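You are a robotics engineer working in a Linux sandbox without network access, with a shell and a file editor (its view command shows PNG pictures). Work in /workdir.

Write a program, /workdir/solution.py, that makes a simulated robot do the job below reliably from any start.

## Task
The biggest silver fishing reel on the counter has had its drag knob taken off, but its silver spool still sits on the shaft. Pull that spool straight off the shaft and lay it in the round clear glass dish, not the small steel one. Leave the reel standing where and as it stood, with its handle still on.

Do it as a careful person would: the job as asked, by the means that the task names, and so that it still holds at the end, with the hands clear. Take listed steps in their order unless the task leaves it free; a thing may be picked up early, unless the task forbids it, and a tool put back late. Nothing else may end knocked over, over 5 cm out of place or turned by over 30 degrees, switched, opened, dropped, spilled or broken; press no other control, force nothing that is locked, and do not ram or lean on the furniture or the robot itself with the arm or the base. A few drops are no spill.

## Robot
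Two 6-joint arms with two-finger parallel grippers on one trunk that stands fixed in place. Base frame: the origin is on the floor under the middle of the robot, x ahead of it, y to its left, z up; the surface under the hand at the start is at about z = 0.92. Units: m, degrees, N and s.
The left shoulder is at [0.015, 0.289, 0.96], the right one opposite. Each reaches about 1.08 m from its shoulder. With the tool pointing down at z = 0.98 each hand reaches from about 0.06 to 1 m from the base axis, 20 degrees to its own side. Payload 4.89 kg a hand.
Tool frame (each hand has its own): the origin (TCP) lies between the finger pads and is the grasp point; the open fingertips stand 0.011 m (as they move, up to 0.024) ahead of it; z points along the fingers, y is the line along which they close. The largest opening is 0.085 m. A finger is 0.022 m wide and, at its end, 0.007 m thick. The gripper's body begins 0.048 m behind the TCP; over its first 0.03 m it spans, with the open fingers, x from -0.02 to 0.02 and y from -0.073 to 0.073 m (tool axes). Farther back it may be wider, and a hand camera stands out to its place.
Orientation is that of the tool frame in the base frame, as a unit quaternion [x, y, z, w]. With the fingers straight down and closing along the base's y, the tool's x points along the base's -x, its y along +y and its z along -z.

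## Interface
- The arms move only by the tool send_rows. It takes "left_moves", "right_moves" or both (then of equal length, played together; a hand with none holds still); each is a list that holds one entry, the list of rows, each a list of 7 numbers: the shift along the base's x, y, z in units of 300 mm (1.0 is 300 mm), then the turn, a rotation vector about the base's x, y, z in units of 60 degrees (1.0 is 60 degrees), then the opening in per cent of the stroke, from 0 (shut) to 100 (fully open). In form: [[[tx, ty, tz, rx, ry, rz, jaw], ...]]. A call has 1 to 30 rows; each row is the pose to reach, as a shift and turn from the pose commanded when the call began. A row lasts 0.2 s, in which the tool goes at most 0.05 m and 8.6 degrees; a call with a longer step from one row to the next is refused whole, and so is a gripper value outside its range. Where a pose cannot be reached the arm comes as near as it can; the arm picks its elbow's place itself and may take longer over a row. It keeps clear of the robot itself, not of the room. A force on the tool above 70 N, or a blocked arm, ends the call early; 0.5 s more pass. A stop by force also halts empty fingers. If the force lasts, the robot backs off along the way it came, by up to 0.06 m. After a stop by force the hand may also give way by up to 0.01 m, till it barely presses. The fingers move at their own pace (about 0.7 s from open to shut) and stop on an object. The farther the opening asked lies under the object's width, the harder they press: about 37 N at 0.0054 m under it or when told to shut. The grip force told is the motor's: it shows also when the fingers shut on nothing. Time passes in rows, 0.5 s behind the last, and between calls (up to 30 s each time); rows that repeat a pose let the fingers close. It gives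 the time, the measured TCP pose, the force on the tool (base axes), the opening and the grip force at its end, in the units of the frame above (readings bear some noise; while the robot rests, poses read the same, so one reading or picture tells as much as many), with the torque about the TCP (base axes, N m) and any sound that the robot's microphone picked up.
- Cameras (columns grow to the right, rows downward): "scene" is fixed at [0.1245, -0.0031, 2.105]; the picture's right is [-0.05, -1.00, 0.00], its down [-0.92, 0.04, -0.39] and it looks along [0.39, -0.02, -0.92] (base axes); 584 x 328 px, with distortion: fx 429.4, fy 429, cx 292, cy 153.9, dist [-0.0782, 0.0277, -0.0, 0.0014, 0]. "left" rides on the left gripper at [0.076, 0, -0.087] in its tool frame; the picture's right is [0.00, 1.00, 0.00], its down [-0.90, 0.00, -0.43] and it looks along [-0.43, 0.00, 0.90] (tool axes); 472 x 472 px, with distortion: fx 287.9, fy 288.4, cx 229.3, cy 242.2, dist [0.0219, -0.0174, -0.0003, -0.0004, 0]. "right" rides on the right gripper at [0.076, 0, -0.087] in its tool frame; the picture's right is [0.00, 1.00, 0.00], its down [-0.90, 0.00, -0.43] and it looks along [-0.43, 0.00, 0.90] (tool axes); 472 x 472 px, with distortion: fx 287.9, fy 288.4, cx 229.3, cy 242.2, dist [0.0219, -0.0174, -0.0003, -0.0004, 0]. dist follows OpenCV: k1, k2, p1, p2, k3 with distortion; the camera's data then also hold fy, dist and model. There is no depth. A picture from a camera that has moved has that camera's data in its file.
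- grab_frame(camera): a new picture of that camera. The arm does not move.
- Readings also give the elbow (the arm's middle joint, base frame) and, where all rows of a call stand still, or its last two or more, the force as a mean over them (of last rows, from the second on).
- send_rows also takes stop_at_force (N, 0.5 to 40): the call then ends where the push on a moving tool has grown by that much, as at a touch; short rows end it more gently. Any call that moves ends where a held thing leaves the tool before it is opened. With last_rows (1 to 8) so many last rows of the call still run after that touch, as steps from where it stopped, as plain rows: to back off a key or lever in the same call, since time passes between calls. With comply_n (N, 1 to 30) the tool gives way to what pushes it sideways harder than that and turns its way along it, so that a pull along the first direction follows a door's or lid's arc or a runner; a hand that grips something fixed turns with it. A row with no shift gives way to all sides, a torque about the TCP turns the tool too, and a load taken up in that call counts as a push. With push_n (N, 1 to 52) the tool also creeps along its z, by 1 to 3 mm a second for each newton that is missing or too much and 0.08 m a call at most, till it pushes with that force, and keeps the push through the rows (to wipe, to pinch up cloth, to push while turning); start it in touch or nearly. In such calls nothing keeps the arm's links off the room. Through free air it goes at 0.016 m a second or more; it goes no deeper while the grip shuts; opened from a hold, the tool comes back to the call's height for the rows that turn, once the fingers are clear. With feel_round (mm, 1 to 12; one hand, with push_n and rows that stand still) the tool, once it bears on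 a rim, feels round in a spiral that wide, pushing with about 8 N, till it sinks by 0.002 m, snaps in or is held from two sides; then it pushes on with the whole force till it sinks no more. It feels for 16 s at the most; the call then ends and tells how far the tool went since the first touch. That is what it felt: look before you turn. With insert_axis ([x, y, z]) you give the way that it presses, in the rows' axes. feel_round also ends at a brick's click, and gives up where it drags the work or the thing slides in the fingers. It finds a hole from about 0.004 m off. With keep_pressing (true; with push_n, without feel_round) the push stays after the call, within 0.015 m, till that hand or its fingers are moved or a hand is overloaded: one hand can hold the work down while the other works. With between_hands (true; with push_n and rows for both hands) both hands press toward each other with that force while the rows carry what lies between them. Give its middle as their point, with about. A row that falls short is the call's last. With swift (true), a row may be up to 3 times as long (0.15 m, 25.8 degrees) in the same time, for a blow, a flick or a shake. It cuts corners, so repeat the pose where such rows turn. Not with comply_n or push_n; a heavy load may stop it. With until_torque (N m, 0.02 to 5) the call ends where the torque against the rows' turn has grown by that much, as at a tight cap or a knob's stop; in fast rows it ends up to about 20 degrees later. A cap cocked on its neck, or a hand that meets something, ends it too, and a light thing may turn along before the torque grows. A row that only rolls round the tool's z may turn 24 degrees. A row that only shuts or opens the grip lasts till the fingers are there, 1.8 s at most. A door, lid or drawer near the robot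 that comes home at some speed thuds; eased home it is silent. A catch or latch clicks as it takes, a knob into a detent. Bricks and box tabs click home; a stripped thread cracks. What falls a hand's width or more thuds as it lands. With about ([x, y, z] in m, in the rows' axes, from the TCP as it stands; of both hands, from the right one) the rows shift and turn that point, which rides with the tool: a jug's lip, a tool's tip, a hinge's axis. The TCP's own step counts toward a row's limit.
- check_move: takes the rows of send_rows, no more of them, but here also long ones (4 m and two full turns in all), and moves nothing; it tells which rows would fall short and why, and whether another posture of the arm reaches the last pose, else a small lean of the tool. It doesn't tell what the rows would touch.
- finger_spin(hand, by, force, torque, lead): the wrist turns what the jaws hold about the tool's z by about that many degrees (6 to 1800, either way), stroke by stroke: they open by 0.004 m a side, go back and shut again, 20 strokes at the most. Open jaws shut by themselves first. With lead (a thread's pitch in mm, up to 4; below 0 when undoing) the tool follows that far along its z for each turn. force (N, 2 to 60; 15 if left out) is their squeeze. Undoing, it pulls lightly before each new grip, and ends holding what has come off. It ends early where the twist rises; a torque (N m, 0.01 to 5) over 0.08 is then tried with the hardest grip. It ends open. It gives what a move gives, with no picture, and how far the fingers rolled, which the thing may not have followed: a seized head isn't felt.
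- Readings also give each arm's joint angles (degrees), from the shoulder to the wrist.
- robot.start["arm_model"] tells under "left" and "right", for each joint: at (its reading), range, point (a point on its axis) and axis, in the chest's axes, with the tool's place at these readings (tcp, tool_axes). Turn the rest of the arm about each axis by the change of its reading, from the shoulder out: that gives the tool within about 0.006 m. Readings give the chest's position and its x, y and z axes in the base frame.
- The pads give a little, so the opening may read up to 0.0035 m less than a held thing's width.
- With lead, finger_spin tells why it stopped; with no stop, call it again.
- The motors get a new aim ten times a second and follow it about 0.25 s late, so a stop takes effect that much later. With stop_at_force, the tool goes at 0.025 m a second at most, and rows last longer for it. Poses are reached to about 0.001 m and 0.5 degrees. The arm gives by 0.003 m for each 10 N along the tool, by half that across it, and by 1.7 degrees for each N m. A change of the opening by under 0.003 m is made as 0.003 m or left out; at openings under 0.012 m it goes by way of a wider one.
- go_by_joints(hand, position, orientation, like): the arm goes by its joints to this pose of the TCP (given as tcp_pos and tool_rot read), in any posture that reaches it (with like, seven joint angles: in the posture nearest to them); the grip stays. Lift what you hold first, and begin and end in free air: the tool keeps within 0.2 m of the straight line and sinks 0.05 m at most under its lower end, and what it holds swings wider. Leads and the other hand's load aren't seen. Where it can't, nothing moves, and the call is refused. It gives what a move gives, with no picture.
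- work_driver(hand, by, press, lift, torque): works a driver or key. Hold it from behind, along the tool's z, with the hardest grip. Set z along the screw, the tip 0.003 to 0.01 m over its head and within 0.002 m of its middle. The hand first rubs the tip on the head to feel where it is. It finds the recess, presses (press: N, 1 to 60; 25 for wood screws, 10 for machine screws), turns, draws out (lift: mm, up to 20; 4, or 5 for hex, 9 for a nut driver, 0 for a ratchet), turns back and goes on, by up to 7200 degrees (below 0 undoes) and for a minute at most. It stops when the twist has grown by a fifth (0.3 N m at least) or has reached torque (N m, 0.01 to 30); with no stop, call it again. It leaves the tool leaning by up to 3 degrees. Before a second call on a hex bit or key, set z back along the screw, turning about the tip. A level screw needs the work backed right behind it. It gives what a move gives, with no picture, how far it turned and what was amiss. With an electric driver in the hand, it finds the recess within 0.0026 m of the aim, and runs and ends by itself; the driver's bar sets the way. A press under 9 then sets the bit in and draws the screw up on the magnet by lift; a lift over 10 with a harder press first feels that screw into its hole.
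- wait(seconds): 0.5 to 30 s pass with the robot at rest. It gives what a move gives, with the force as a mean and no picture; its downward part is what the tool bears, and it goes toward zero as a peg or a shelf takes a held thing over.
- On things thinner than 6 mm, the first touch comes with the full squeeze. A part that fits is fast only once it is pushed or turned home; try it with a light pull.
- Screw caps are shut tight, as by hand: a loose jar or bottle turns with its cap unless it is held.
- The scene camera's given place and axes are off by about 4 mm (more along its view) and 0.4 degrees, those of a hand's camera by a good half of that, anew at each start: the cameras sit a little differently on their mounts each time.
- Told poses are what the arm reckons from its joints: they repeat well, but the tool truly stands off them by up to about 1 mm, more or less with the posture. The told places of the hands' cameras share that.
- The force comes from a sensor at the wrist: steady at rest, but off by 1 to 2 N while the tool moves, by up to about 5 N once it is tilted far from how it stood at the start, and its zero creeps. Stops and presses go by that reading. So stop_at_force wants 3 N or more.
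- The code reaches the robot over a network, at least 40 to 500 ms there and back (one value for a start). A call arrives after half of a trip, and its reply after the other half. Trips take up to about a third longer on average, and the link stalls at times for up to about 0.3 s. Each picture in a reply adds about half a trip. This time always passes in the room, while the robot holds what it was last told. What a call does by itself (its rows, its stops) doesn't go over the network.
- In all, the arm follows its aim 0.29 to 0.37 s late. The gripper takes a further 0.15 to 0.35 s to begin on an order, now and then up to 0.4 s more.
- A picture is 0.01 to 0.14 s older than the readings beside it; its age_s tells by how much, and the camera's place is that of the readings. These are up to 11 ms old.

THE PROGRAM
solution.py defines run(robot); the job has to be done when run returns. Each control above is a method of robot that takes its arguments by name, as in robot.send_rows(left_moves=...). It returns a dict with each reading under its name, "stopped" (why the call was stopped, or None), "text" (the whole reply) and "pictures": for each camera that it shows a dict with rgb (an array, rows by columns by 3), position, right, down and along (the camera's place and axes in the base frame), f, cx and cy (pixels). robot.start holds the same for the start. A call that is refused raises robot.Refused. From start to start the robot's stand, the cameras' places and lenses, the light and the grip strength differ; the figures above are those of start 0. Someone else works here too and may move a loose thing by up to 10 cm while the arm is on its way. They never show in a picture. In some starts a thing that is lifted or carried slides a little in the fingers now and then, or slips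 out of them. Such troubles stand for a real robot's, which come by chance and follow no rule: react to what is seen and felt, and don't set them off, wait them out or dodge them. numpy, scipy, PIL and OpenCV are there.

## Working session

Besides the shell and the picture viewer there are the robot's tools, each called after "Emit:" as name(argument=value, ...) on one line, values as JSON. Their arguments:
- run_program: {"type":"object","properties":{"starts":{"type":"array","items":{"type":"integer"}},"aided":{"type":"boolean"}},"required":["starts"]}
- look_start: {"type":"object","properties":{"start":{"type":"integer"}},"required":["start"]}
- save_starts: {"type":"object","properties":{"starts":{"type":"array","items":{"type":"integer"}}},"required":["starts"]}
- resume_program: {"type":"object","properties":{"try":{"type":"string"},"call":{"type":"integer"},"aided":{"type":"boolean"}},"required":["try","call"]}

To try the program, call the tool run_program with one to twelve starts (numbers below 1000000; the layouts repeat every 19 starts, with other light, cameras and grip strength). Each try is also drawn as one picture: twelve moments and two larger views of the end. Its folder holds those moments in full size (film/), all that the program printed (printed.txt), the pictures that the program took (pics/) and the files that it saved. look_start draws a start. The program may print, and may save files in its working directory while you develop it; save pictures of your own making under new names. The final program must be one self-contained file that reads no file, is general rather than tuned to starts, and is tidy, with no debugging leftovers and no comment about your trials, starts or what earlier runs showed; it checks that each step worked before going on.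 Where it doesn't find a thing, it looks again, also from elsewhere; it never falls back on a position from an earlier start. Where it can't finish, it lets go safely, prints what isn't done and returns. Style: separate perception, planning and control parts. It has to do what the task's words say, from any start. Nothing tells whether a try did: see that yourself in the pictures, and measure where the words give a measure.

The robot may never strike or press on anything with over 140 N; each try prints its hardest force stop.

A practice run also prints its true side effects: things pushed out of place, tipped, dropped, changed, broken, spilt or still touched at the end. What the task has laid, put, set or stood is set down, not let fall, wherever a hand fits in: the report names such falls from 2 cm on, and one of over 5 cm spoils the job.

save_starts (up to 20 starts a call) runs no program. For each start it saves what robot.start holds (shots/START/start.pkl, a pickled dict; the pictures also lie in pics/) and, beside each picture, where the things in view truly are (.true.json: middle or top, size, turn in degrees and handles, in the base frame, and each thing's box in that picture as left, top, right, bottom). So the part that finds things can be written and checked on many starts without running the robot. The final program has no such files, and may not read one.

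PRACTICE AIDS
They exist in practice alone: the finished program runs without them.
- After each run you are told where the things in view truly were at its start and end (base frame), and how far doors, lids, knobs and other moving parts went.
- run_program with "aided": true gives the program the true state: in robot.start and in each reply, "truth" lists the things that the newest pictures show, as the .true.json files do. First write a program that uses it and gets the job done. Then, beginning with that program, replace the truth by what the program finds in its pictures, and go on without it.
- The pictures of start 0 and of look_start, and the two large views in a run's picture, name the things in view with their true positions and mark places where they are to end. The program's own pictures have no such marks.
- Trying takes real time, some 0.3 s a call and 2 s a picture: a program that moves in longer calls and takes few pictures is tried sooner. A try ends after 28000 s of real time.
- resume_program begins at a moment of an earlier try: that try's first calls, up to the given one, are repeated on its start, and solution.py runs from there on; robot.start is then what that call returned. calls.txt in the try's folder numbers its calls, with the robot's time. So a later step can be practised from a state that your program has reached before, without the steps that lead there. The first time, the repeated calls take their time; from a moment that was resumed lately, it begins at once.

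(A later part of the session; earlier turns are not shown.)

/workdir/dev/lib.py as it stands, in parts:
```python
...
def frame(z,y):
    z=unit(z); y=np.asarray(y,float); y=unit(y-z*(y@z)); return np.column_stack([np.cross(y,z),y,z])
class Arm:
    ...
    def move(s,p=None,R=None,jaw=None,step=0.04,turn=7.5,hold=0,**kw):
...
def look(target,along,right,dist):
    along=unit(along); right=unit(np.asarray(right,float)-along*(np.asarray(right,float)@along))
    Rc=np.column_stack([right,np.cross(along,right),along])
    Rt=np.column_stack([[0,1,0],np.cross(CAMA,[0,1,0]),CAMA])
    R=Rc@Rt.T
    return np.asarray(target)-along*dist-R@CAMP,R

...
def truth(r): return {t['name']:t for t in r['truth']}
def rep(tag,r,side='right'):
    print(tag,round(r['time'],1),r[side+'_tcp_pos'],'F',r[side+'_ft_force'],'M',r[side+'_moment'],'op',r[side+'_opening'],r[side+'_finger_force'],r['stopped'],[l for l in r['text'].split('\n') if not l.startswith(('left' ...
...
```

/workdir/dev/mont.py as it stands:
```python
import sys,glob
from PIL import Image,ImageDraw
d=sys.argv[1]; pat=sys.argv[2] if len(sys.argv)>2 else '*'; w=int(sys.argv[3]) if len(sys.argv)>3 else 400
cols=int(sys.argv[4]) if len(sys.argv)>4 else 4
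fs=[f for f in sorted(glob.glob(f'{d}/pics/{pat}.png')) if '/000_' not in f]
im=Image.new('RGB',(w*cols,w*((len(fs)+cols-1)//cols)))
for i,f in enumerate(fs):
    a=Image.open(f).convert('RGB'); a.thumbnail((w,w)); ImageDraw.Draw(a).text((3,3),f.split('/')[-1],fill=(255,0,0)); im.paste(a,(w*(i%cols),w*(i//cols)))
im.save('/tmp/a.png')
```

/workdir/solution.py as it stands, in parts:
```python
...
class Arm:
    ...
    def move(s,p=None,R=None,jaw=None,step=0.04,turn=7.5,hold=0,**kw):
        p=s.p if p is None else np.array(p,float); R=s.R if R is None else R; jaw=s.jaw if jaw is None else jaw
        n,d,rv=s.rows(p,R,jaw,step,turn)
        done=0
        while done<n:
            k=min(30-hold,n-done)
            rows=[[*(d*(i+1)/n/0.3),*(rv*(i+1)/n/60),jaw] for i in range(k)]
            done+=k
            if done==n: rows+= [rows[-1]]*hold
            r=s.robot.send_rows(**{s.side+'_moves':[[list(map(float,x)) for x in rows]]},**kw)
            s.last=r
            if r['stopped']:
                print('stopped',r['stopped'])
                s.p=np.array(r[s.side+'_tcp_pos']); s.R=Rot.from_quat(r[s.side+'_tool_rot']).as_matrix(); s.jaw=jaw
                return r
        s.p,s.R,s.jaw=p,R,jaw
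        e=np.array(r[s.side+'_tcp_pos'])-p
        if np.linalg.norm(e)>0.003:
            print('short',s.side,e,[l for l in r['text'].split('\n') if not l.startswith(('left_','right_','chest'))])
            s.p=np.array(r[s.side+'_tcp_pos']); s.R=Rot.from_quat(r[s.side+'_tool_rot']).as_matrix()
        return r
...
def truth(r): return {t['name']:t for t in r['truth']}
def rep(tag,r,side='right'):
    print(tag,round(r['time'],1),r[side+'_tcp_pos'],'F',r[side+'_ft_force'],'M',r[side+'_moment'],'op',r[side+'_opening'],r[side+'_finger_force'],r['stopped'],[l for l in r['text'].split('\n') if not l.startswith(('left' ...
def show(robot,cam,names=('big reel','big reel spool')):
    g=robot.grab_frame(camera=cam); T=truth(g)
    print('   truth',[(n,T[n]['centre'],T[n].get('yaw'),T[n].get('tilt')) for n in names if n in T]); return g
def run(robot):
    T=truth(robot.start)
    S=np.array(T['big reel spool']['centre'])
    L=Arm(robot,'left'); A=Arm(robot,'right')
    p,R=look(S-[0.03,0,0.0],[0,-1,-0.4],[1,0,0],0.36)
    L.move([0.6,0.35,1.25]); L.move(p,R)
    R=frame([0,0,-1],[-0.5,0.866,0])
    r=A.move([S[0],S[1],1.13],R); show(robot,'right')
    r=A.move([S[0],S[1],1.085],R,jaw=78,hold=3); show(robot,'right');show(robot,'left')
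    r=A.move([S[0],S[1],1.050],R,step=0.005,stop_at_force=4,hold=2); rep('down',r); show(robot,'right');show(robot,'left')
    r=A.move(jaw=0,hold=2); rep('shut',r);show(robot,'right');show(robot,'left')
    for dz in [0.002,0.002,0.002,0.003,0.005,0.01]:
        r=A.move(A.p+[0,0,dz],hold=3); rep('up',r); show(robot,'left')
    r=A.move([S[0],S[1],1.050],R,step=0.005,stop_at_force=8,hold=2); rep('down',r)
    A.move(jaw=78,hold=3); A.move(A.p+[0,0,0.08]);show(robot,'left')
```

View /tmp/a.png

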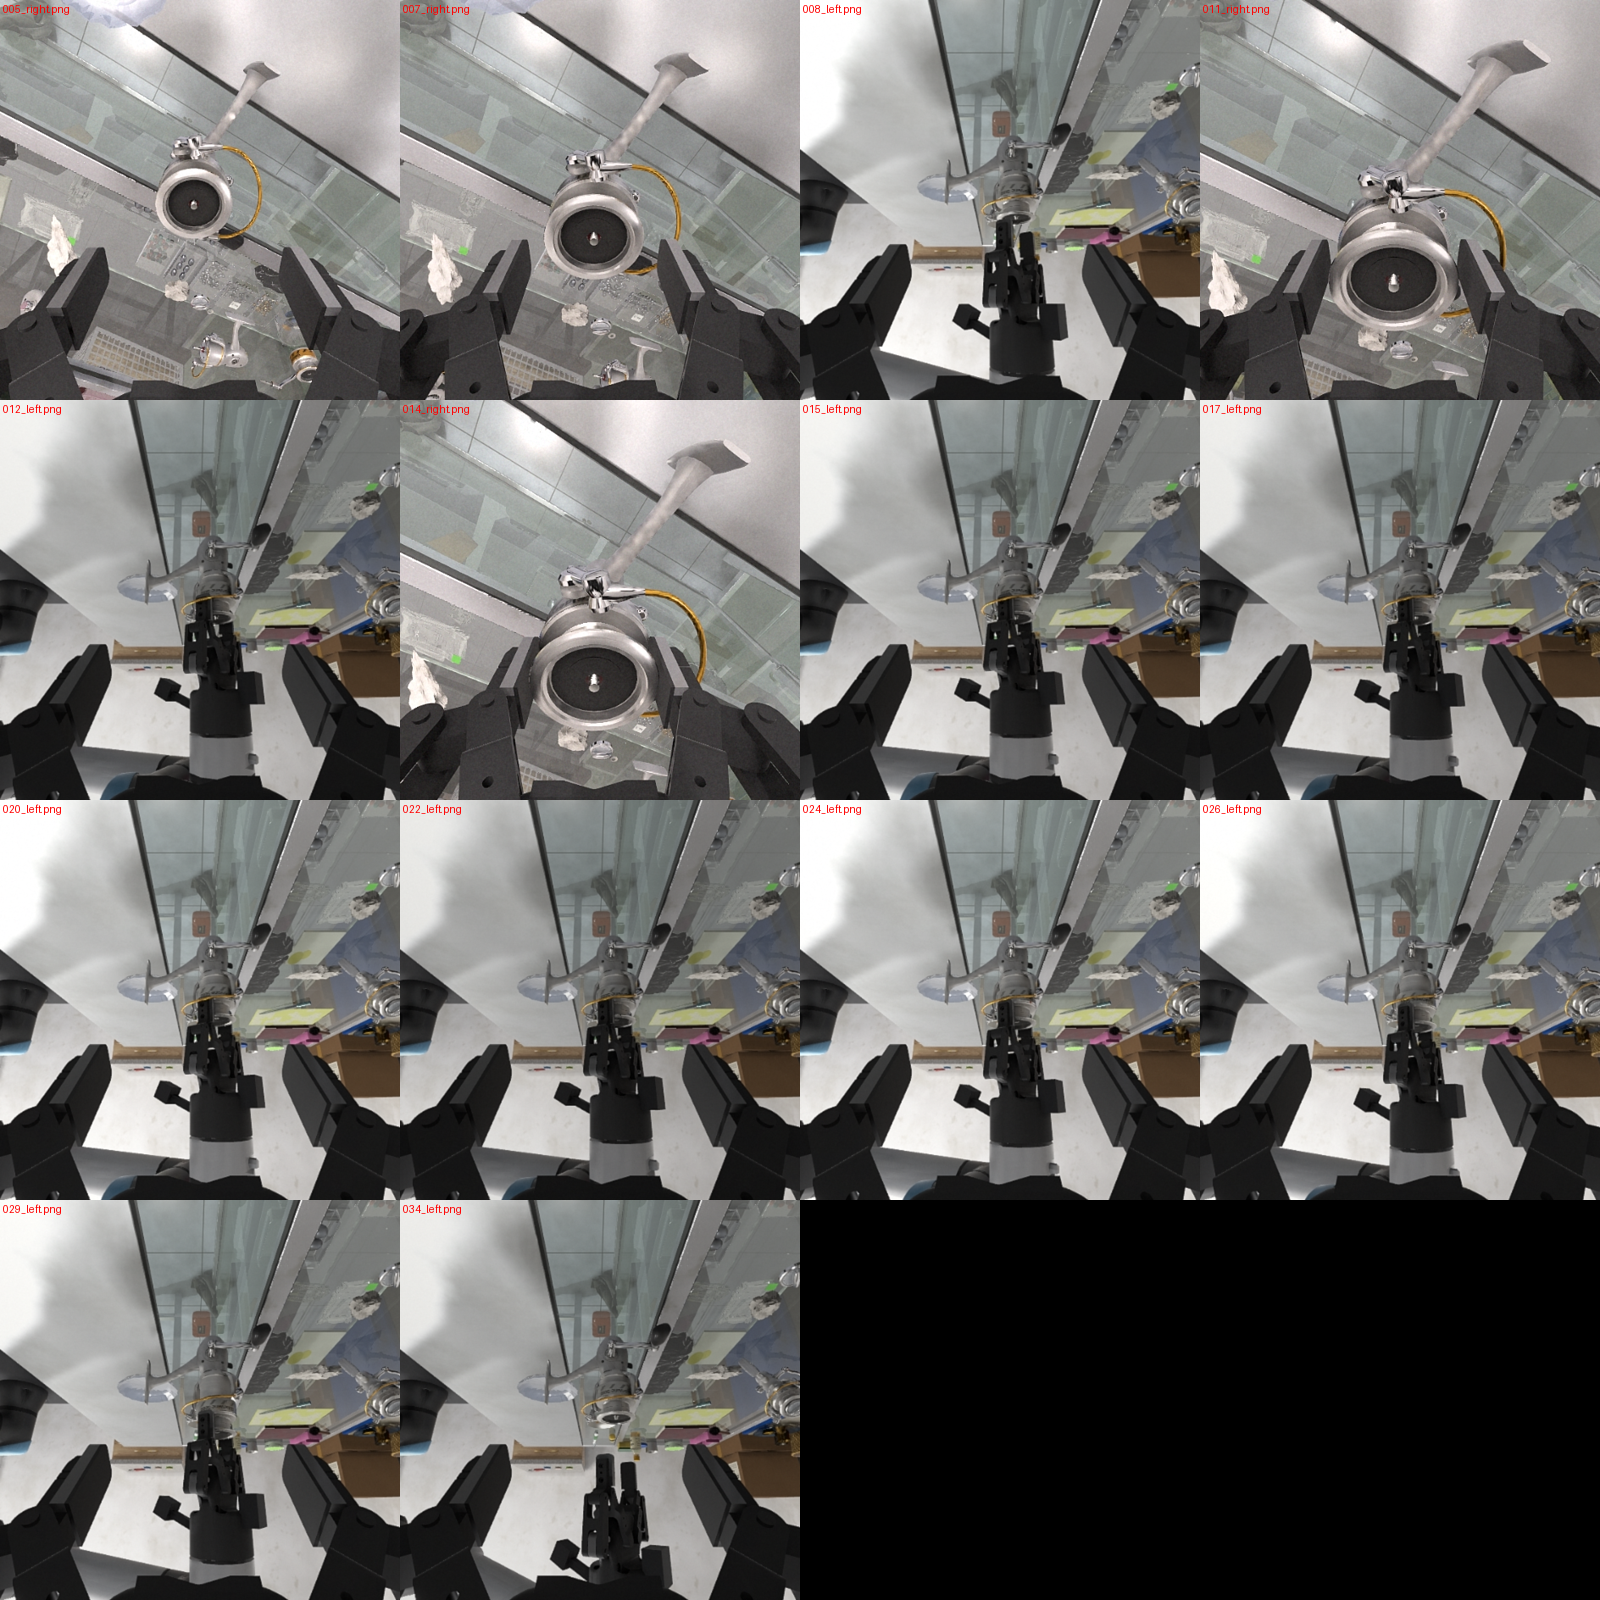

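```bash
cd /workdir; cat dev/lib.py > solution.py; cat >> solution.py <<'EOF'
def down(deg): return frame([0,0,-1],[np.cos(np.radians(deg)),np.sin(np.radians(deg)),0])
def run(robot):
    K=dict(truth(robot.start)); log=[]
    def shot(cam,tag):
        g=robot.grab_frame(camera=cam); T=truth(g)
        for n in ('big reel','big reel spool','glass parts dish'):
            if n in T and n in K and np.linalg.norm(np.subtract(T[n]['centre'],K[n]['centre']))>0.0015 and not (n=='big reel spool' and tag[0]=='c'): print('  MOVED',tag,n,K[n]['centre'],T[n]['centre'],T[n].get('yaw'),T[n].get('tilt'))
        K.update(T); log.append((tag,cam,g['pictures'][cam],T)); pickle.dump(log,open('log.pkl','wb'))
    S=lambda: np.array(K['big reel spool']['centre'])
    D=lambda: np.array(K['glass parts dish']['centre'])
    A=Arm(robot,'left'); W=Arm(robot,'right')
    W.move(*look([0.66,-0.02,0.95],[0.25,0.6,-0.75],[-0.9,0.4,0],0.56)); shot('right','watch')
    A.move([0.56,0.03,1.27],down(90)); shot('left','survey'); shot('scene','survey')
    for yaw in (30,120):
        s=S(); A.move([s[0],s[1],1.125],down(yaw),hold=1); shot('left','near')
    s=S(); A.move([s[0],s[1],1.09],jaw=77,hold=2); shot('left','hover')
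    s=S(); r=A.move([s[0],s[1],1.044],step=0.005,stop_at_force=3,hold=2); rep('down',r,'left'); shot('left','down')
    r=A.move(jaw=0,hold=2); rep('shut',r,'left'); shot('left','shut')
    r=A.move(A.p+[0,0,0.005],step=0.002,hold=3); rep('up',r,'left'); shot('left','c up')
    r=A.move(A.p+[0,0,0.06],step=0.008,hold=3); rep('up',r,'left'); shot('left','c up'); shot('right','c up')
    d=D(); r=A.move([d[0],d[1],A.p[2]],hold=2); rep('over',r,'left'); shot('left','c over'); shot('right','c over')
    d=D(); r=A.move([d[0],d[1],0.995],step=0.025,hold=2); shot('left','c low'); shot('right','c low')
    d=D(); r=A.move([d[0],d[1],0.995],step=0.025,hold=2)
    r=A.move([d[0],d[1],0.95],step=0.004,stop_at_force=3); rep('set',r,'left')
    A.move(jaw=90,hold=3); A.move(A.p+[0,0,0.1]); shot('left','c end'); shot('right','c end'); shot('scene','c end')
    print(K['big reel spool'],K['big reel'])
EOF
```

```text
(no output)
```

Emit:
run_program(starts=[0,1,2,3,4,5], aided=true)

```text
start 0: the program ran to its end; ended at 36 s after 33 calls; force stops 0; side effects: none; picture: runs/004_start0/film.png
truly, at the start (base frame, m): big reel middle [0.646, 0.025, 0.988], turned -90.0 degrees; big reel bail middle [0.67, 0.031, 1.039], turned to -0.0 degrees (shut 0.0, open 140.0); glass parts dish middle [0.555, -0.133, 0.93], turned -90.0 degrees; big reel spool middle [0.688, 0.025, 1.033], turned -90.0 degrees; big reel rotor middle [0.688, 0.025, 1.007], turned to -4.5 degrees (shut 0.0, open 360.0); big reel drag knob middle [0.565, 0.3, 0.929], turned -90.0 degrees; big reel handle middle [0.712, 0.048, 0.964], turned 180.0 degrees; big reel screw cap middle [0.682, 0.007, 0.957], turned -1.0 degrees; big reel handle grip middle [0.74, 0.103, 0.97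], turned to 1.5 degrees (shut 0.0, open 360.0); steel washer dish middle [0.68, -0.4, 0.927], turned -90.0 degrees
truly, at the end (base frame, m): big reel middle [0.646, 0.025, 0.988], turned -90.0 degrees; big reel spool middle [0.556, -0.133, 0.947], turned -90.0 degrees; glass parts dish middle [0.555, -0.133, 0.93], turned -90.0 degrees; big reel bail middle [0.67, 0.031, 1.039], turned to -0.0 degrees (shut 0.0, open 140.0); big reel screw cap middle [0.683, 0.006, 0.957], turned 0.0 degrees; big reel rotor middle [0.689, 0.025, 1.007], turned to -4.2 degrees (shut 0.0, open 360.0); big reel anti-reverse switch middle [0.714, 0.022, 0.967], turned to 0.0 degrees (shut 0.0, open 50.0); big reel handle middle [0.712, 0.048, 0.964], turned -180.0 degrees; big reel handle grip middle [0.74, 0.103, 0.97], turned to 1.5 degrees (shut 0.0, open 360.0); brass shim washer middle [0.686, -0.386, 0.924], turned -90.0 degrees; brass shim washer middle [0.666, -0.404, 0.924], turned -90.0 degrees; steel washer dish middle [0.68, -0.4, 0.927], turned -90.0 degrees; brass shim washer middle [0.692, -0.412, 0.924], turned -90.0 degrees; twisted tissue middle [0.903, -0.071, 0.928]; ballpoint pen middle [0.903, -0.278, 0.925], turned -142.0 degrees; crumpled tissue middle [0.88, 0.106, 0.928]
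truly, parts that move: big reel bail turns from 0 (shut) to 140 (open) degrees: -0 at the start, -0 to -0 on the way, -0 at the end; big reel rotor turns from 0 (shut) to 360 (open) degrees: -4.5 at the start, -4.5 to -4.2 on the way, -4.2 at the end; big reel handle grip turns from 0 (shut) to 360 (open) degrees: 1.5 at the start, 1.5 to 1.5 on the way, 1.5 at the end; small reel bail turns from 0 (shut) to 140 (open) degrees: -0 at the start, -0 to -0 on the way, -0 at the end; small reel rotor turns from 0 (shut) to 360 (open) degrees: -1.1 at the start, -1.1 to -1.1 on the way, -1.1 at the end; big reel anti-reverse switch turns from 0 (shut) to 50 (open) degrees: 0 at the start, 0 to 0 on the way, 0 at the end
down 15.6 [0.6882, 0.0246, 1.0439] F [0.3, -0.5, 0.6] M [0.08, 0.07, 0.02] op 0.0651 0.0 None []
shut 18.0 [0.6882, 0.0246, 1.0441] F [0.2, -0.1, 0.4] M [0.02, 0.05, 0.02] op 0.0573 36.6 None []
up 20.1 [0.6881, 0.0244, 1.0487] F [-0.1, -0.6, -0.9] M [0.09, 0.0, 0.0] op 0.0573 36.7 None ['heard: pop']
up 23.1 [0.6881, 0.0245, 1.1084] F [0.2, -0.4, -1.4] M [0.05, 0.05, -0.01] op 0.0573 36.8 None []
over 25.7 [0.5554, -0.1329, 1.1092] F [0.3, -0.1, -1.3] M [0.03, 0.07, 0.0] op 0.0573 36.6 None []
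stopped stopped in row 12 (left hand): the force on the tool changed by as much as was asked; the commanded pose now lies on the row's line, as far along as the tool got
set 32.6 [0.5556, -0.1331, 0.9588] F [-0.2, -0.4, 0.5] M [0.08, 0.0, 0.0] op 0.0573 36.4 stopped in row 12 (left hand): the force on the tool changed by as much as was asked; the commanded pose now lies on the row's line, as far along as the tool got ["stopped in row 12 (left hand): the force on the tool changed by as much as was asked; the commanded pose now lies on the row's line, as far along as the tool got"]
{'name': 'big reel spool', 'centre': [0.556, -0.133, 0.947], 'size': [0.058, 0.058, 0.047], 'yaw': -90.0, 'tilt': 0, 'foot_top_z': [0.924, 0.971]} {'name': 'big reel', 'centre': [0.646, 0.025, 0.988], 'size': [0.038, 0.127, 0.136], 'yaw': -90.0, 'tilt': 0, 'foot_top_z': [0.92, 1.056]}

start 1: the program ran to its end; ended at 42 s after 33 calls; force stops 0; side effects: none; picture: runs/004_start1/film.png
truly, at the start (base frame, m): big reel middle [0.696, 0.075, 0.988], turned -90.0 degrees; big reel bail middle [0.72, 0.081, 1.039], turned to -0.0 degrees (shut 0.0, open 140.0); big reel drag knob middle [0.615, 0.35, 0.929], turned -90.0 degrees; glass parts dish middle [0.605, -0.083, 0.93], turned -90.0 degrees; big reel spool middle [0.738, 0.075, 1.033], turned -90.0 degrees; big reel rotor middle [0.738, 0.075, 1.007], turned to -4.5 degrees (shut 0.0, open 360.0); big reel handle middle [0.762, 0.098, 0.964], turned 180.0 degrees; big reel handle grip middle [0.79, 0.153, 0.97], turned to 1.5 degrees (shut 0.0, open 360.0)
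truly, at the end (base frame, m): big reel middle [0.696, 0.075, 0.988], turned -90.0 degrees; big reel spool middle [0.606, -0.082, 0.947], turned -90.0 degrees; glass parts dish middle [0.605, -0.083, 0.93], turned -90.0 degrees; big reel bail middle [0.72, 0.082, 1.039], turned to -0.0 degrees (shut 0.0, open 140.0); big reel screw cap middle [0.732, 0.057, 0.957], turned 0.0 degrees; big reel rotor middle [0.738, 0.075, 1.007], turned to -4.3 degrees (shut 0.0, open 360.0); big reel anti-reverse switch middle [0.764, 0.073, 0.967], turned to 0.0 degrees (shut 0.0, open 50.0); big reel handle middle [0.762, 0.098, 0.964], turned 180.0 degrees; brass shim washer middle [0.736, -0.336, 0.924], turned -90.0 degrees; brass shim washer middle [0.716, -0.354, 0.924], turned -90.0 degrees; steel washer dish middle [0.73, -0.35, 0.927], turned -90.0 degrees; brass shim washer middle [0.742, -0.362, 0.924], turned -90.0 degrees; twisted tissue middle [0.953, -0.021, 0.928]; ballpoint pen middle [0.953, -0.228, 0.925], turned -142.0 degrees; crumpled tissue middle [0.93, 0.156, 0.928]; small reel bail middle [1.027, 0.015, 1.01], turned to -0.0 degrees (shut 0.0, open 140.0)
truly, parts that move: big reel bail turns from 0 (shut) to 140 (open) degrees: -0 at the start, -0 to -0 on the way, -0 at the end; big reel rotor turns from 0 (shut) to 360 (open) degrees: -4.5 at the start, -4.5 to -4.3 on the way, -4.3 at the end; big reel handle grip turns from 0 (shut) to 360 (open) degrees: 1.5 at the start, 1.5 to 1.5 on the way, 1.5 at the end; small reel bail turns from 0 (shut) to 140 (open) degrees: -0 at the start, -0 to -0 on the way, -0 at the end; small reel rotor turns from 0 (shut) to 360 (open) degrees: -1.1 at the start, -1.1 to -1.1 on the way, -1.1 at the end; big reel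 anti-reverse switch turns from 0 (shut) to 50 (open) degrees: 0 at the start, 0 to 0 on the way, 0 at the end
down 17.9 [0.7382, 0.0747, 1.0439] F [0.7, 0.2, 1.0] M [-0.03, 0.09, 0.02] op 0.0652 0.1 None []
shut 20.1 [0.7379, 0.0752, 1.0441] F [0.6, 0.5, 0.7] M [-0.03, 0.09, 0.04] op 0.0572 19.8 None []
up 22.5 [0.7376, 0.075, 1.0489] F [0.2, 0.1, -0.5] M [-0.02, 0.02, 0.0] op 0.0572 19.8 None ['heard: pop']
up 25.9 [0.738, 0.0754, 1.1088] F [0.6, 0.1, -0.8] M [-0.03, 0.08, -0.01] op 0.0572 19.7 None []
over 29.1 [0.6049, -0.0832, 1.1086] F [0.5, 0.7, -0.2] M [-0.09, 0.09, 0.0] op 0.0572 19.6 None []
stopped stopped in row 12 (left hand): the force on the tool changed by as much as was asked; the commanded pose now lies on the row's line, as far along as the tool got
set 37.3 [0.6052, -0.0826, 0.9585] F [0.1, 0.2, 1.0] M [-0.04, 0.02, 0.02] op 0.0572 19.8 stopped in row 12 (left hand): the force on the tool changed by as much as was asked; the commanded pose now lies on the row's line, as far along as the tool got ["stopped in row 12 (left hand): the force on the tool changed by as much as was asked; the commanded pose now lies on the row's line, as far along as the tool got"]
{'name': 'big reel spool', 'centre': [0.606, -0.082, 0.947], 'size': [0.058, 0.058, 0.047], 'yaw': -90.0, 'tilt': 0, 'foot_top_z': [0.924, 0.971]} {'name': 'big reel', 'centre': [0.696, 0.075, 0.988], 'size': [0.038, 0.127, 0.136], 'yaw': -90.0, 'tilt': 0, 'foot_top_z': [0.92, 1.056]}

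start 2: the program ran to its end; ended at 44 s after 33 calls; force stops 0; side effects: reel big tipped; reel big was pushed out of place; picture: runs/004_start2/film.png
truly, at the start (base frame, m): big reel middle [0.646, 0.075, 0.988], turned -90.0 degrees; glass parts dish middle [0.555, -0.083, 0.93], turned -90.0 degrees; brass shim washer middle [0.666, -0.354, 0.924], turned -90.0 degrees; brass shim washer middle [0.686, -0.336, 0.924], turned -90.0 degrees; steel washer dish middle [0.68, -0.35, 0.927], turned -90.0 degrees; brass shim washer middle [0.692, -0.362, 0.924], turned -90.0 degrees; big reel bail middle [0.67, 0.081, 1.039], turned to -0.0 degrees (shut 0.0, open 140.0); big reel spool middle [0.688, 0.075, 1.033], turned -90.0 degrees; big reel rotor middle [0.688, 0.075, 1.007], turned to -4.5 degrees (shut 0.0, open 360.0); big reel screw cap middle [0.682, 0.057, 0.957], turned -1.0 degrees; big reel anti-reverse switch middle [0.714, 0.072, 0.967], turned to 0.0 degrees (shut 0.0, open 50.0); toothbrush middle [0.66, -0.58, 0.928], turned -93.0 degrees
truly, at the end (base frame, m): big reel middle [0.616, 0.098, 0.963], turned -100.0 degrees; big reel spool middle [0.555, -0.083, 0.947], turned -89.0 degrees; glass parts dish middle [0.555, -0.083, 0.93], turned -90.0 degrees; big reel screw cap middle [0.658, 0.069, 0.966], turned -62.0 degrees; big reel rotor middle [0.65, 0.115, 0.991], turned to -6.1 degrees (shut 0.0, open 360.0); big reel anti-reverse switch middle [0.686, 0.09, 0.973], turned to 0.0 degrees (shut 0.0, open 50.0); big reel bail middle [0.623, 0.137, 1.003], turned to -0.0 degrees (shut 0.0, open 140.0); big reel handle middle [0.688, 0.107, 0.954], turned 132.0 degrees; brass shim washer middle [0.686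, -0.336, 0.924], turned -90.0 degrees; big reel handle grip middle [0.72, 0.157, 0.933], turned to 183.2 degrees (shut 0.0, open 360.0); brass shim washer middle [0.666, -0.354, 0.924], turned -90.0 degrees; steel washer dish middle [0.68, -0.35, 0.927], turned -90.0 degrees; brass shim washer middle [0.692, -0.362, 0.924], turned -90.0 degrees; twisted tissue middle [0.903, -0.021, 0.928]; ballpoint pen middle [0.903, -0.228, 0.925], turned -142.0 degrees; crumpled tissue middle [0.88, 0.156, 0.928]
truly, parts that move: big reel bail turns from 0 (shut) to 140 (open) degrees: -0 at the start, -0 to -0 on the way, -0 at the end; big reel rotor turns from 0 (shut) to 360 (open) degrees: -4.5 at the start, -6.1 to -4.2 on the way, -6.1 at the end; big reel anti-reverse switch turns from 0 (shut) to 50 (open) degrees: 0 at the start, 0 to 0 on the way, 0 at the end; big reel handle grip turns from 0 (shut) to 360 (open) degrees: 1.5 at the start, 1.5 to 183.2 on the way, 183.2 at the end; small reel bail turns from 0 (shut) to 140 (open) degrees: -0 at the start, -0 to -0 on the way, -0 at the end; small reel rotor turns from 0 (shut) to 360 (open) degrees: -1.1 at the start, -1.1 to -1.1 on the way, -1.1 at the end
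down 18.8 [0.688, 0.0752, 1.0441] F [-0.3, -0.7, 0.4] M [0.1, -0.02, 0.0] op 0.0652 0.0 None []
shut 21.2 [0.688, 0.0752, 1.0443] F [0.0, -0.2, -0.1] M [0.09, 0.02, 0.01] op 0.0571 38.0 None []
up 23.7 [0.688, 0.075, 1.0491] F [-0.8, -0.6, -0.6] M [0.08, -0.12, -0.01] op 0.0571 38.2 None ['heard: pop']
up 27.3 [0.6882, 0.075, 1.1092] F [-0.5, -0.3, -1.0] M [0.05, -0.04, 0.0] op 0.0552 38.2 None []
over 30.7 [0.5554, -0.0828, 1.1089] F [-0.3, 0.7, -1.2] M [-0.09, -0.03, -0.01] op 0.0552 38.2 None []
  MOVED c over big reel [0.646, 0.075, 0.988] [0.616, 0.098, 0.963] -100.0 46
stopped stopped in row 7 (left hand): the force on the tool changed by as much as was asked; the commanded pose now lies on the row's line, as far along as the tool got
set 38.4 [0.5552, -0.083, 0.9782] F [-0.6, -0.8, 0.5] M [0.13, -0.07, 0.02] op 0.0552 38.4 stopped in row 7 (left hand): the force on the tool changed by as much as was asked; the commanded pose now lies on the row's line, as far along as the tool got ["stopped in row 7 (left hand): the force on the tool changed by as much as was asked; the commanded pose now lies on the row's line, as far along as the tool got"]
{'name': 'big reel spool', 'centre': [0.555, -0.083, 0.947], 'size': [0.058, 0.058, 0.047], 'yaw': -89.0, 'tilt': 0, 'foot_top_z': [0.924, 0.971]} {'name': 'big reel', 'centre': [0.616, 0.098, 0.963], 'size': [0.038, 0.127, 0.136], 'yaw': -100.0, 'tilt': 46, 'foot_top_z': [0.883, 1.044]}

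start 3: the program ran to its end; ended at 35 s after 33 calls; force stops 0; side effects: none; picture: runs/004_start3/film.png
truly, at the start (base frame, m): big reel middle [0.646, 0.025, 0.988], turned -90.0 degrees; glass parts dish middle [0.555, -0.133, 0.93], turned -90.0 degrees; big reel bail middle [0.67, 0.031, 1.039], turned to -0.0 degrees (shut 0.0, open 140.0); big reel spool middle [0.688, 0.025, 1.033], turned -90.0 degrees; big reel rotor middle [0.688, 0.025, 1.007], turned to -4.5 degrees (shut 0.0, open 360.0); big reel screw cap middle [0.682, 0.007, 0.957], turned -1.0 degrees; big reel drag knob middle [0.565, 0.3, 0.929], turned -90.0 degrees
truly, at the end (base frame, m): big reel middle [0.646, 0.025, 0.988], turned -90.0 degrees; big reel spool middle [0.555, -0.133, 0.947], turned -90.0 degrees; glass parts dish middle [0.555, -0.133, 0.93], turned -90.0 degrees; big reel bail middle [0.67, 0.031, 1.039], turned to -0.0 degrees (shut 0.0, open 140.0); big reel screw cap middle [0.682, 0.007, 0.957], turned 0.0 degrees; big reel rotor middle [0.688, 0.025, 1.007], turned to -4.4 degrees (shut 0.0, open 360.0); big reel anti-reverse switch middle [0.714, 0.022, 0.967], turned to 0.0 degrees (shut 0.0, open 50.0); big reel handle middle [0.712, 0.048, 0.964], turned 180.0 degrees; brass shim washer middle [0.686, -0.386, 0.924], turned -90.0 degrees; brass shim washer middle [0.666, -0.404, 0.924], turned -90.0 degrees; steel washer dish middle [0.68, -0.4, 0.927], turned -90.0 degrees; brass shim washer middle [0.692, -0.412, 0.924], turned -90.0 degrees; twisted tissue middle [0.903, -0.071, 0.928]; ballpoint pen middle [0.903, -0.278, 0.925], turned -142.0 degrees; crumpled tissue middle [0.88, 0.106, 0.928]; small reel bail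 middle [0.977, -0.035, 1.01], turned to -0.0 degrees (shut 0.0, open 140.0)
truly, parts that move: big reel bail turns from 0 (shut) to 140 (open) degrees: -0 at the start, -0 to -0 on the way, -0 at the end; big reel rotor turns from 0 (shut) to 360 (open) degrees: -4.5 at the start, -4.5 to -4.4 on the way, -4.4 at the end; big reel handle grip turns from 0 (shut) to 360 (open) degrees: 1.5 at the start, 1.5 to 1.5 on the way, 1.5 at the end; small reel bail turns from 0 (shut) to 140 (open) degrees: -0 at the start, -0 to -0 on the way, -0 at the end; small reel rotor turns from 0 (shut) to 360 (open) degrees: -1.1 at the start, -1.1 to -1.1 on the way, -1.1 at the end; big reel anti-reverse switch turns from 0 (shut) to 50 (open) degrees: 0 at the start, 0 to 0 on the way, 0 at the end
down 15.4 [0.6878, 0.0246, 1.0439] F [-0.1, -0.2, 0.0] M [0.03, -0.02, 0.01] op 0.0652 0.1 None []
shut 17.4 [0.6878, 0.0246, 1.0441] F [0.0, 0.0, 0.0] M [-0.01, -0.02, 0.02] op 0.0573 43.4 None []
up 19.4 [0.6878, 0.0246, 1.049] F [0.0, -0.3, -0.9] M [0.03, 0.0, 0.0] op 0.0573 43.4 None ['heard: pop']
up 22.4 [0.6877, 0.0246, 1.1089] F [0.0, -0.2, -0.8] M [0.02, 0.0, -0.01] op 0.0573 43.1 None []
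over 24.9 [0.5543, -0.1329, 1.1091] F [0.0, 0.1, -0.8] M [-0.01, 0.02, 0.01] op 0.0573 43.4 None []
stopped stopped in row 12 (left hand): the force on the tool changed by as much as was asked; the commanded pose now lies on the row's line, as far along as the tool got
set 31.6 [0.5549, -0.1331, 0.9585] F [0.1, -0.1, 0.1] M [0.01, 0.0, 0.03] op 0.0573 43.1 stopped in row 12 (left hand): the force on the tool changed by as much as was asked; the commanded pose now lies on the row's line, as far along as the tool got ["stopped in row 12 (left hand): the force on the tool changed by as much as was asked; the commanded pose now lies on the row's line, as far along as the tool got"]
{'name': 'big reel spool', 'centre': [0.555, -0.133, 0.947], 'size': [0.058, 0.058, 0.047], 'yaw': -90.0, 'tilt': 0, 'foot_top_z': [0.924, 0.971]} {'name': 'big reel', 'centre': [0.646, 0.025, 0.988], 'size': [0.038, 0.127, 0.136], 'yaw': -90.0, 'tilt': 0, 'foot_top_z': [0.92, 1.056]}

start 4: the program ran to its end; ended at 46 s after 33 calls; force stops 0; side effects: none; picture: runs/004_start4/film.png
truly, at the start (base frame, m): big reel middle [0.696, 0.075, 0.988], turned -90.0 degrees; big reel bail middle [0.72, 0.081, 1.039], turned to -0.0 degrees (shut 0.0, open 140.0); big reel spool middle [0.738, 0.075, 1.033], turned -90.0 degrees; big reel drag knob middle [0.615, 0.35, 0.929], turned -90.0 degrees; big reel rotor middle [0.738, 0.075, 1.007], turned to -4.5 degrees (shut 0.0, open 360.0); glass parts dish middle [0.605, -0.083, 0.93], turned -90.0 degrees; big reel handle middle [0.762, 0.098, 0.964], turned 180.0 degrees; big reel screw cap middle [0.732, 0.057, 0.957], turned -1.0 degrees; big reel handle grip middle [0.79, 0.153, 0.97], turned to 1.5 degrees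 (shut 0.0, open 360.0)
truly, at the end (base frame, m): big reel middle [0.696, 0.075, 0.988], turned -90.0 degrees; big reel spool middle [0.605, -0.082, 0.947], turned -90.0 degrees; glass parts dish middle [0.605, -0.083, 0.93], turned -90.0 degrees; big reel bail middle [0.72, 0.081, 1.039], turned to -0.0 degrees (shut 0.0, open 140.0); big reel screw cap middle [0.732, 0.057, 0.957], turned 0.0 degrees; big reel rotor middle [0.738, 0.075, 1.007], turned to -4.2 degrees (shut 0.0, open 360.0); big reel handle middle [0.762, 0.098, 0.964], turned -180.0 degrees; big reel handle grip middle [0.789, 0.153, 0.97], turned to 1.5 degrees (shut 0.0, open 360.0); brass shim washer middle [0.736, -0.336, 0.924], turned -90.0 degrees; brass shim washer middle [0.716, -0.354, 0.924], turned -90.0 degrees; steel washer dish middle [0.73, -0.35, 0.927], turned -90.0 degrees; brass shim washer middle [0.742, -0.362, 0.924], turned -90.0 degrees; twisted tissue middle [0.953, -0.021, 0.928]; ballpoint pen middle [0.953, -0.228, 0.925], turned -142.0 degrees; crumpled tissue middle [0.93, 0.156, 0.928]; small reel bail middle [1.027, 0.015, 1.01], turned to -0.0 degrees (shut 0.0, open 140.0)
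truly, parts that move: big reel bail turns from 0 (shut) to 140 (open) degrees: -0 at the start, -0 to -0 on the way, -0 at the end; big reel rotor turns from 0 (shut) to 360 (open) degrees: -4.5 at the start, -4.5 to -4.2 on the way, -4.2 at the end; big reel handle grip turns from 0 (shut) to 360 (open) degrees: 1.5 at the start, 1.5 to 1.5 on the way, 1.5 at the end; small reel bail turns from 0 (shut) to 140 (open) degrees: -0 at the start, -0 to -0 on the way, -0 at the end; small reel rotor turns from 0 (shut) to 360 (open) degrees: -1.1 at the start, -1.1 to -1.1 on the way, -1.1 at the end
down 19.0 [0.7378, 0.0752, 1.0439] F [0.0, 0.7, 0.6] M [-0.1, -0.01, 0.02] op 0.0651 0.1 None []
shut 22.1 [0.7378, 0.0751, 1.0441] F [0.6, 0.6, 0.0] M [-0.09, 0.06, 0.02] op 0.0573 38.2 None []
up 24.6 [0.7378, 0.075, 1.0486] F [0.6, -0.2, -0.8] M [0.04, 0.08, 0.0] op 0.0573 38.1 None ['heard: pop']
up 28.2 [0.7377, 0.0751, 1.1089] F [0.4, 0.2, -0.3] M [-0.04, 0.05, 0.0] op 0.0573 38.5 None []
over 31.7 [0.6044, -0.083, 1.1093] F [0.8, 0.1, -0.3] M [-0.01, 0.1, 0.01] op 0.0573 37.7 None []
stopped stopped in row 12 (left hand): the force on the tool changed by as much as was asked; the commanded pose now lies on the row's line, as far along as the tool got
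set 40.5 [0.6052, -0.0825, 0.9585] F [0.6, 0.0, 1.3] M [0.0, 0.09, 0.0] op 0.0573 38.4 stopped in row 12 (left hand): the force on the tool changed by as much as was asked; the commanded pose now lies on the row's line, as far along as the tool got ["stopped in row 12 (left hand): the force on the tool changed by as much as was asked; the commanded pose now lies on the row's line, as far along as the tool got"]
{'name': 'big reel spool', 'centre': [0.605, -0.082, 0.947], 'size': [0.058, 0.058, 0.047], 'yaw': -90.0, 'tilt': 0, 'foot_top_z': [0.924, 0.971]} {'name': 'big reel', 'centre': [0.696, 0.075, 0.988], 'size': [0.038, 0.127, 0.136], 'yaw': -90.0, 'tilt': 0, 'foot_top_z': [0.92, 1.056]}

start 5: the program ran to its end; ended at 50 s after 33 calls; force stops 0; side effects: none; picture: runs/004_start5/film.png
truly, at the start (base frame, m): big reel middle [0.646, 0.075, 0.988], turned -90.0 degrees; big reel bail middle [0.67, 0.081, 1.039], turned to -0.0 degrees (shut 0.0, open 140.0); big reel spool middle [0.688, 0.075, 1.033], turned -90.0 degrees; big reel rotor middle [0.688, 0.075, 1.007], turned to -4.5 degrees (shut 0.0, open 360.0); big reel drag knob middle [0.565, 0.35, 0.929], turned -90.0 degrees; big reel handle middle [0.712, 0.098, 0.964], turned 180.0 degrees; big reel screw cap middle [0.682, 0.057, 0.957], turned -1.0 degrees; big reel handle grip middle [0.74, 0.153, 0.97], turned to 1.5 degrees (shut 0.0, open 360.0); glass parts dish middle [0.555, -0.083, 0.93], turned -90.0 degrees
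truly, at the end (base frame, m): big reel middle [0.646, 0.075, 0.988], turned -90.0 degrees; big reel spool middle [0.556, -0.084, 0.947], turned -87.0 degrees; glass parts dish middle [0.555, -0.083, 0.93], turned -90.0 degrees; big reel bail middle [0.67, 0.081, 1.039], turned to -0.0 degrees (shut 0.0, open 140.0); big reel screw cap middle [0.683, 0.056, 0.957], turned 0.0 degrees; big reel rotor middle [0.689, 0.075, 1.007], turned to -4.2 degrees (shut 0.0, open 360.0); big reel anti-reverse switch middle [0.714, 0.072, 0.967], turned to 0.0 degrees (shut 0.0, open 50.0); big reel handle middle [0.712, 0.097, 0.964], turned -180.0 degrees; brass shim washer middle [0.686, -0.336, 0.924], turned -90.0 degrees; brass shim washer middle [0.666, -0.354, 0.924], turned -90.0 degrees; steel washer dish middle [0.68, -0.35, 0.927], turned -90.0 degrees; brass shim washer middle [0.692, -0.362, 0.924], turned -90.0 degrees; twisted tissue middle [0.903, -0.021, 0.928]; ballpoint pen middle [0.903, -0.228, 0.925], turned -142.0 degrees; crumpled tissue middle [0.88, 0.156, 0.928]; small reel bail middle [0.977, 0.015, 1.01], turned to -0.0 degrees (shut 0.0, open 140.0)
truly, parts that move: big reel bail turns from 0 (shut) to 140 (open) degrees: -0 at the start, -0 to -0 on the way, -0 at the end; big reel rotor turns from 0 (shut) to 360 (open) degrees: -4.5 at the start, -4.5 to -4.2 on the way, -4.2 at the end; big reel handle grip turns from 0 (shut) to 360 (open) degrees: 1.5 at the start, 1.5 to 1.5 on the way, 1.5 at the end; small reel bail turns from 0 (shut) to 140 (open) degrees: -0 at the start, -0 to -0 on the way, -0 at the end; small reel rotor turns from 0 (shut) to 360 (open) degrees: -1.1 at the start, -1.1 to -1.1 on the way, -1.1 at the end; big reel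 anti-reverse switch turns from 0 (shut) to 50 (open) degrees: 0 at the start, 0 to 0 on the way, 0 at the end
down 21.0 [0.688, 0.0749, 1.044] F [-0.3, -0.1, 0.1] M [0.0, -0.03, -0.01] op 0.0651 0.0 None []
shut 23.6 [0.6879, 0.0748, 1.044] F [-0.3, 0.3, 0.2] M [0.01, -0.01, -0.01] op 0.0572 32.0 None ['heard: pop']
up 26.5 [0.688, 0.0747, 1.0484] F [0.1, -0.3, -0.8] M [0.02, 0.0, -0.02] op 0.0572 30.7 None []
up 30.4 [0.6878, 0.075, 1.1086] F [-0.3, 0.1, -0.5] M [-0.02, -0.04, -0.03] op 0.0572 31.4 None []
over 34.3 [0.5551, -0.0833, 1.1087] F [0.0, 0.4, -0.9] M [-0.06, 0.0, -0.01] op 0.0567 30.2 None []
stopped stopped in row 11 (left hand): the force on the tool changed by as much as was asked; the commanded pose now lies on the row's line, as far along as the tool got
set 44.0 [0.5554, -0.0832, 0.9615] F [-0.6, 0.0, 0.7] M [0.01, -0.08, 0.0] op 0.0567 30.9 stopped in row 11 (left hand): the force on the tool changed by as much as was asked; the commanded pose now lies on the row's line, as far along as the tool got ["stopped in row 11 (left hand): the force on the tool changed by as much as was asked; the commanded pose now lies on the row's line, as far along as the tool got"]
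{'name': 'big reel spool', 'centre': [0.556, -0.084, 0.947], 'size': [0.058, 0.058, 0.047], 'yaw': -87.0, 'tilt': 0, 'foot_top_z': [0.924, 0.971]} {'name': 'big reel', 'centre': [0.646, 0.075, 0.988], 'size': [0.038, 0.127, 0.136], 'yaw': -90.0, 'tilt': 0, 'foot_top_z': [0.92, 1.056]}
```

```bash
cd /workdir; ls runs/004_start2; python3 dev/mont.py runs/004_start2 '*' 380 5
```

```text
calls.txt
film
film.png
log.pkl
pics
printed.txt
solution.py
```

View /tmp/a.png

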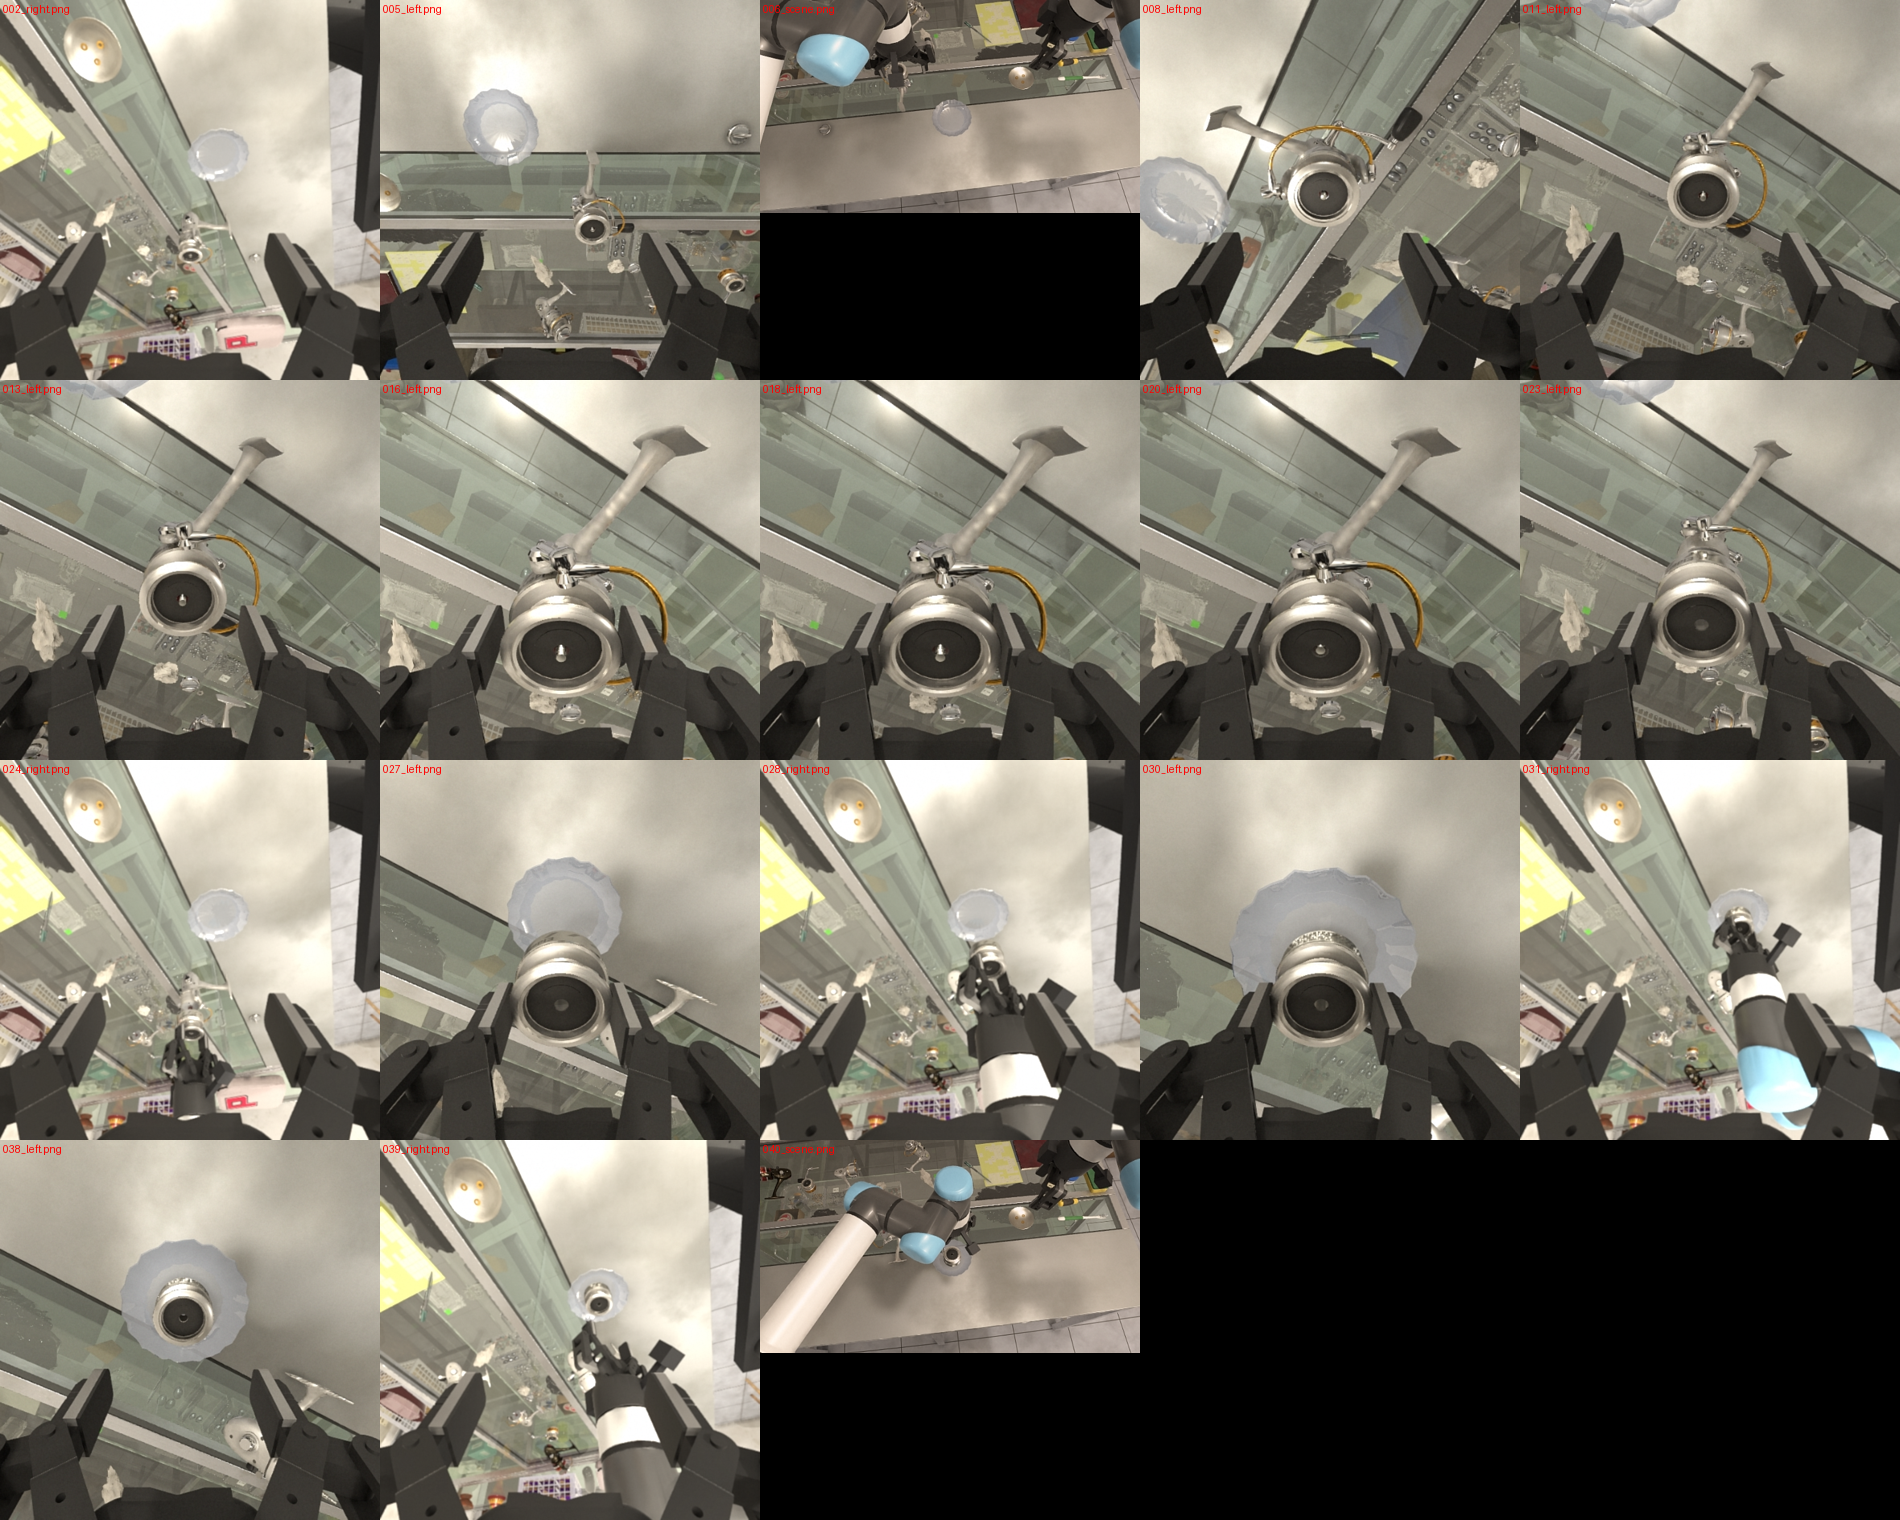

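```bash
cd /workdir; python3 - <<'EOF'
s=open('solution.py').read()
s=s.replace("A.p+[0,0,0.06]","A.p+[0,0,0.08]")
s=s.replace("print('stopped',r['stopped'])","pass")
import re
s=s[:s.index("def rep(")]+'''def rep(tag,r,side='right'):
    print(tag,round(r['time'],1),r[side+'_tcp_pos'][2],'F',r[side+'_ft_force'][2],'op',r[side+'_opening'],r[side+'_finger_force'],[l[:60] for l in r['text'].split('\\n') if not l.startswith(('left','right','chest','time'))],end=' | ')
'''+s[s.index("def show("):]
s=s.replace("print(K['big reel spool'],K['big reel'])","print(K['big reel spool'].get('tilt'))")
open('solution.py','w').write(s)
EOF
```

```text
(no output)
```

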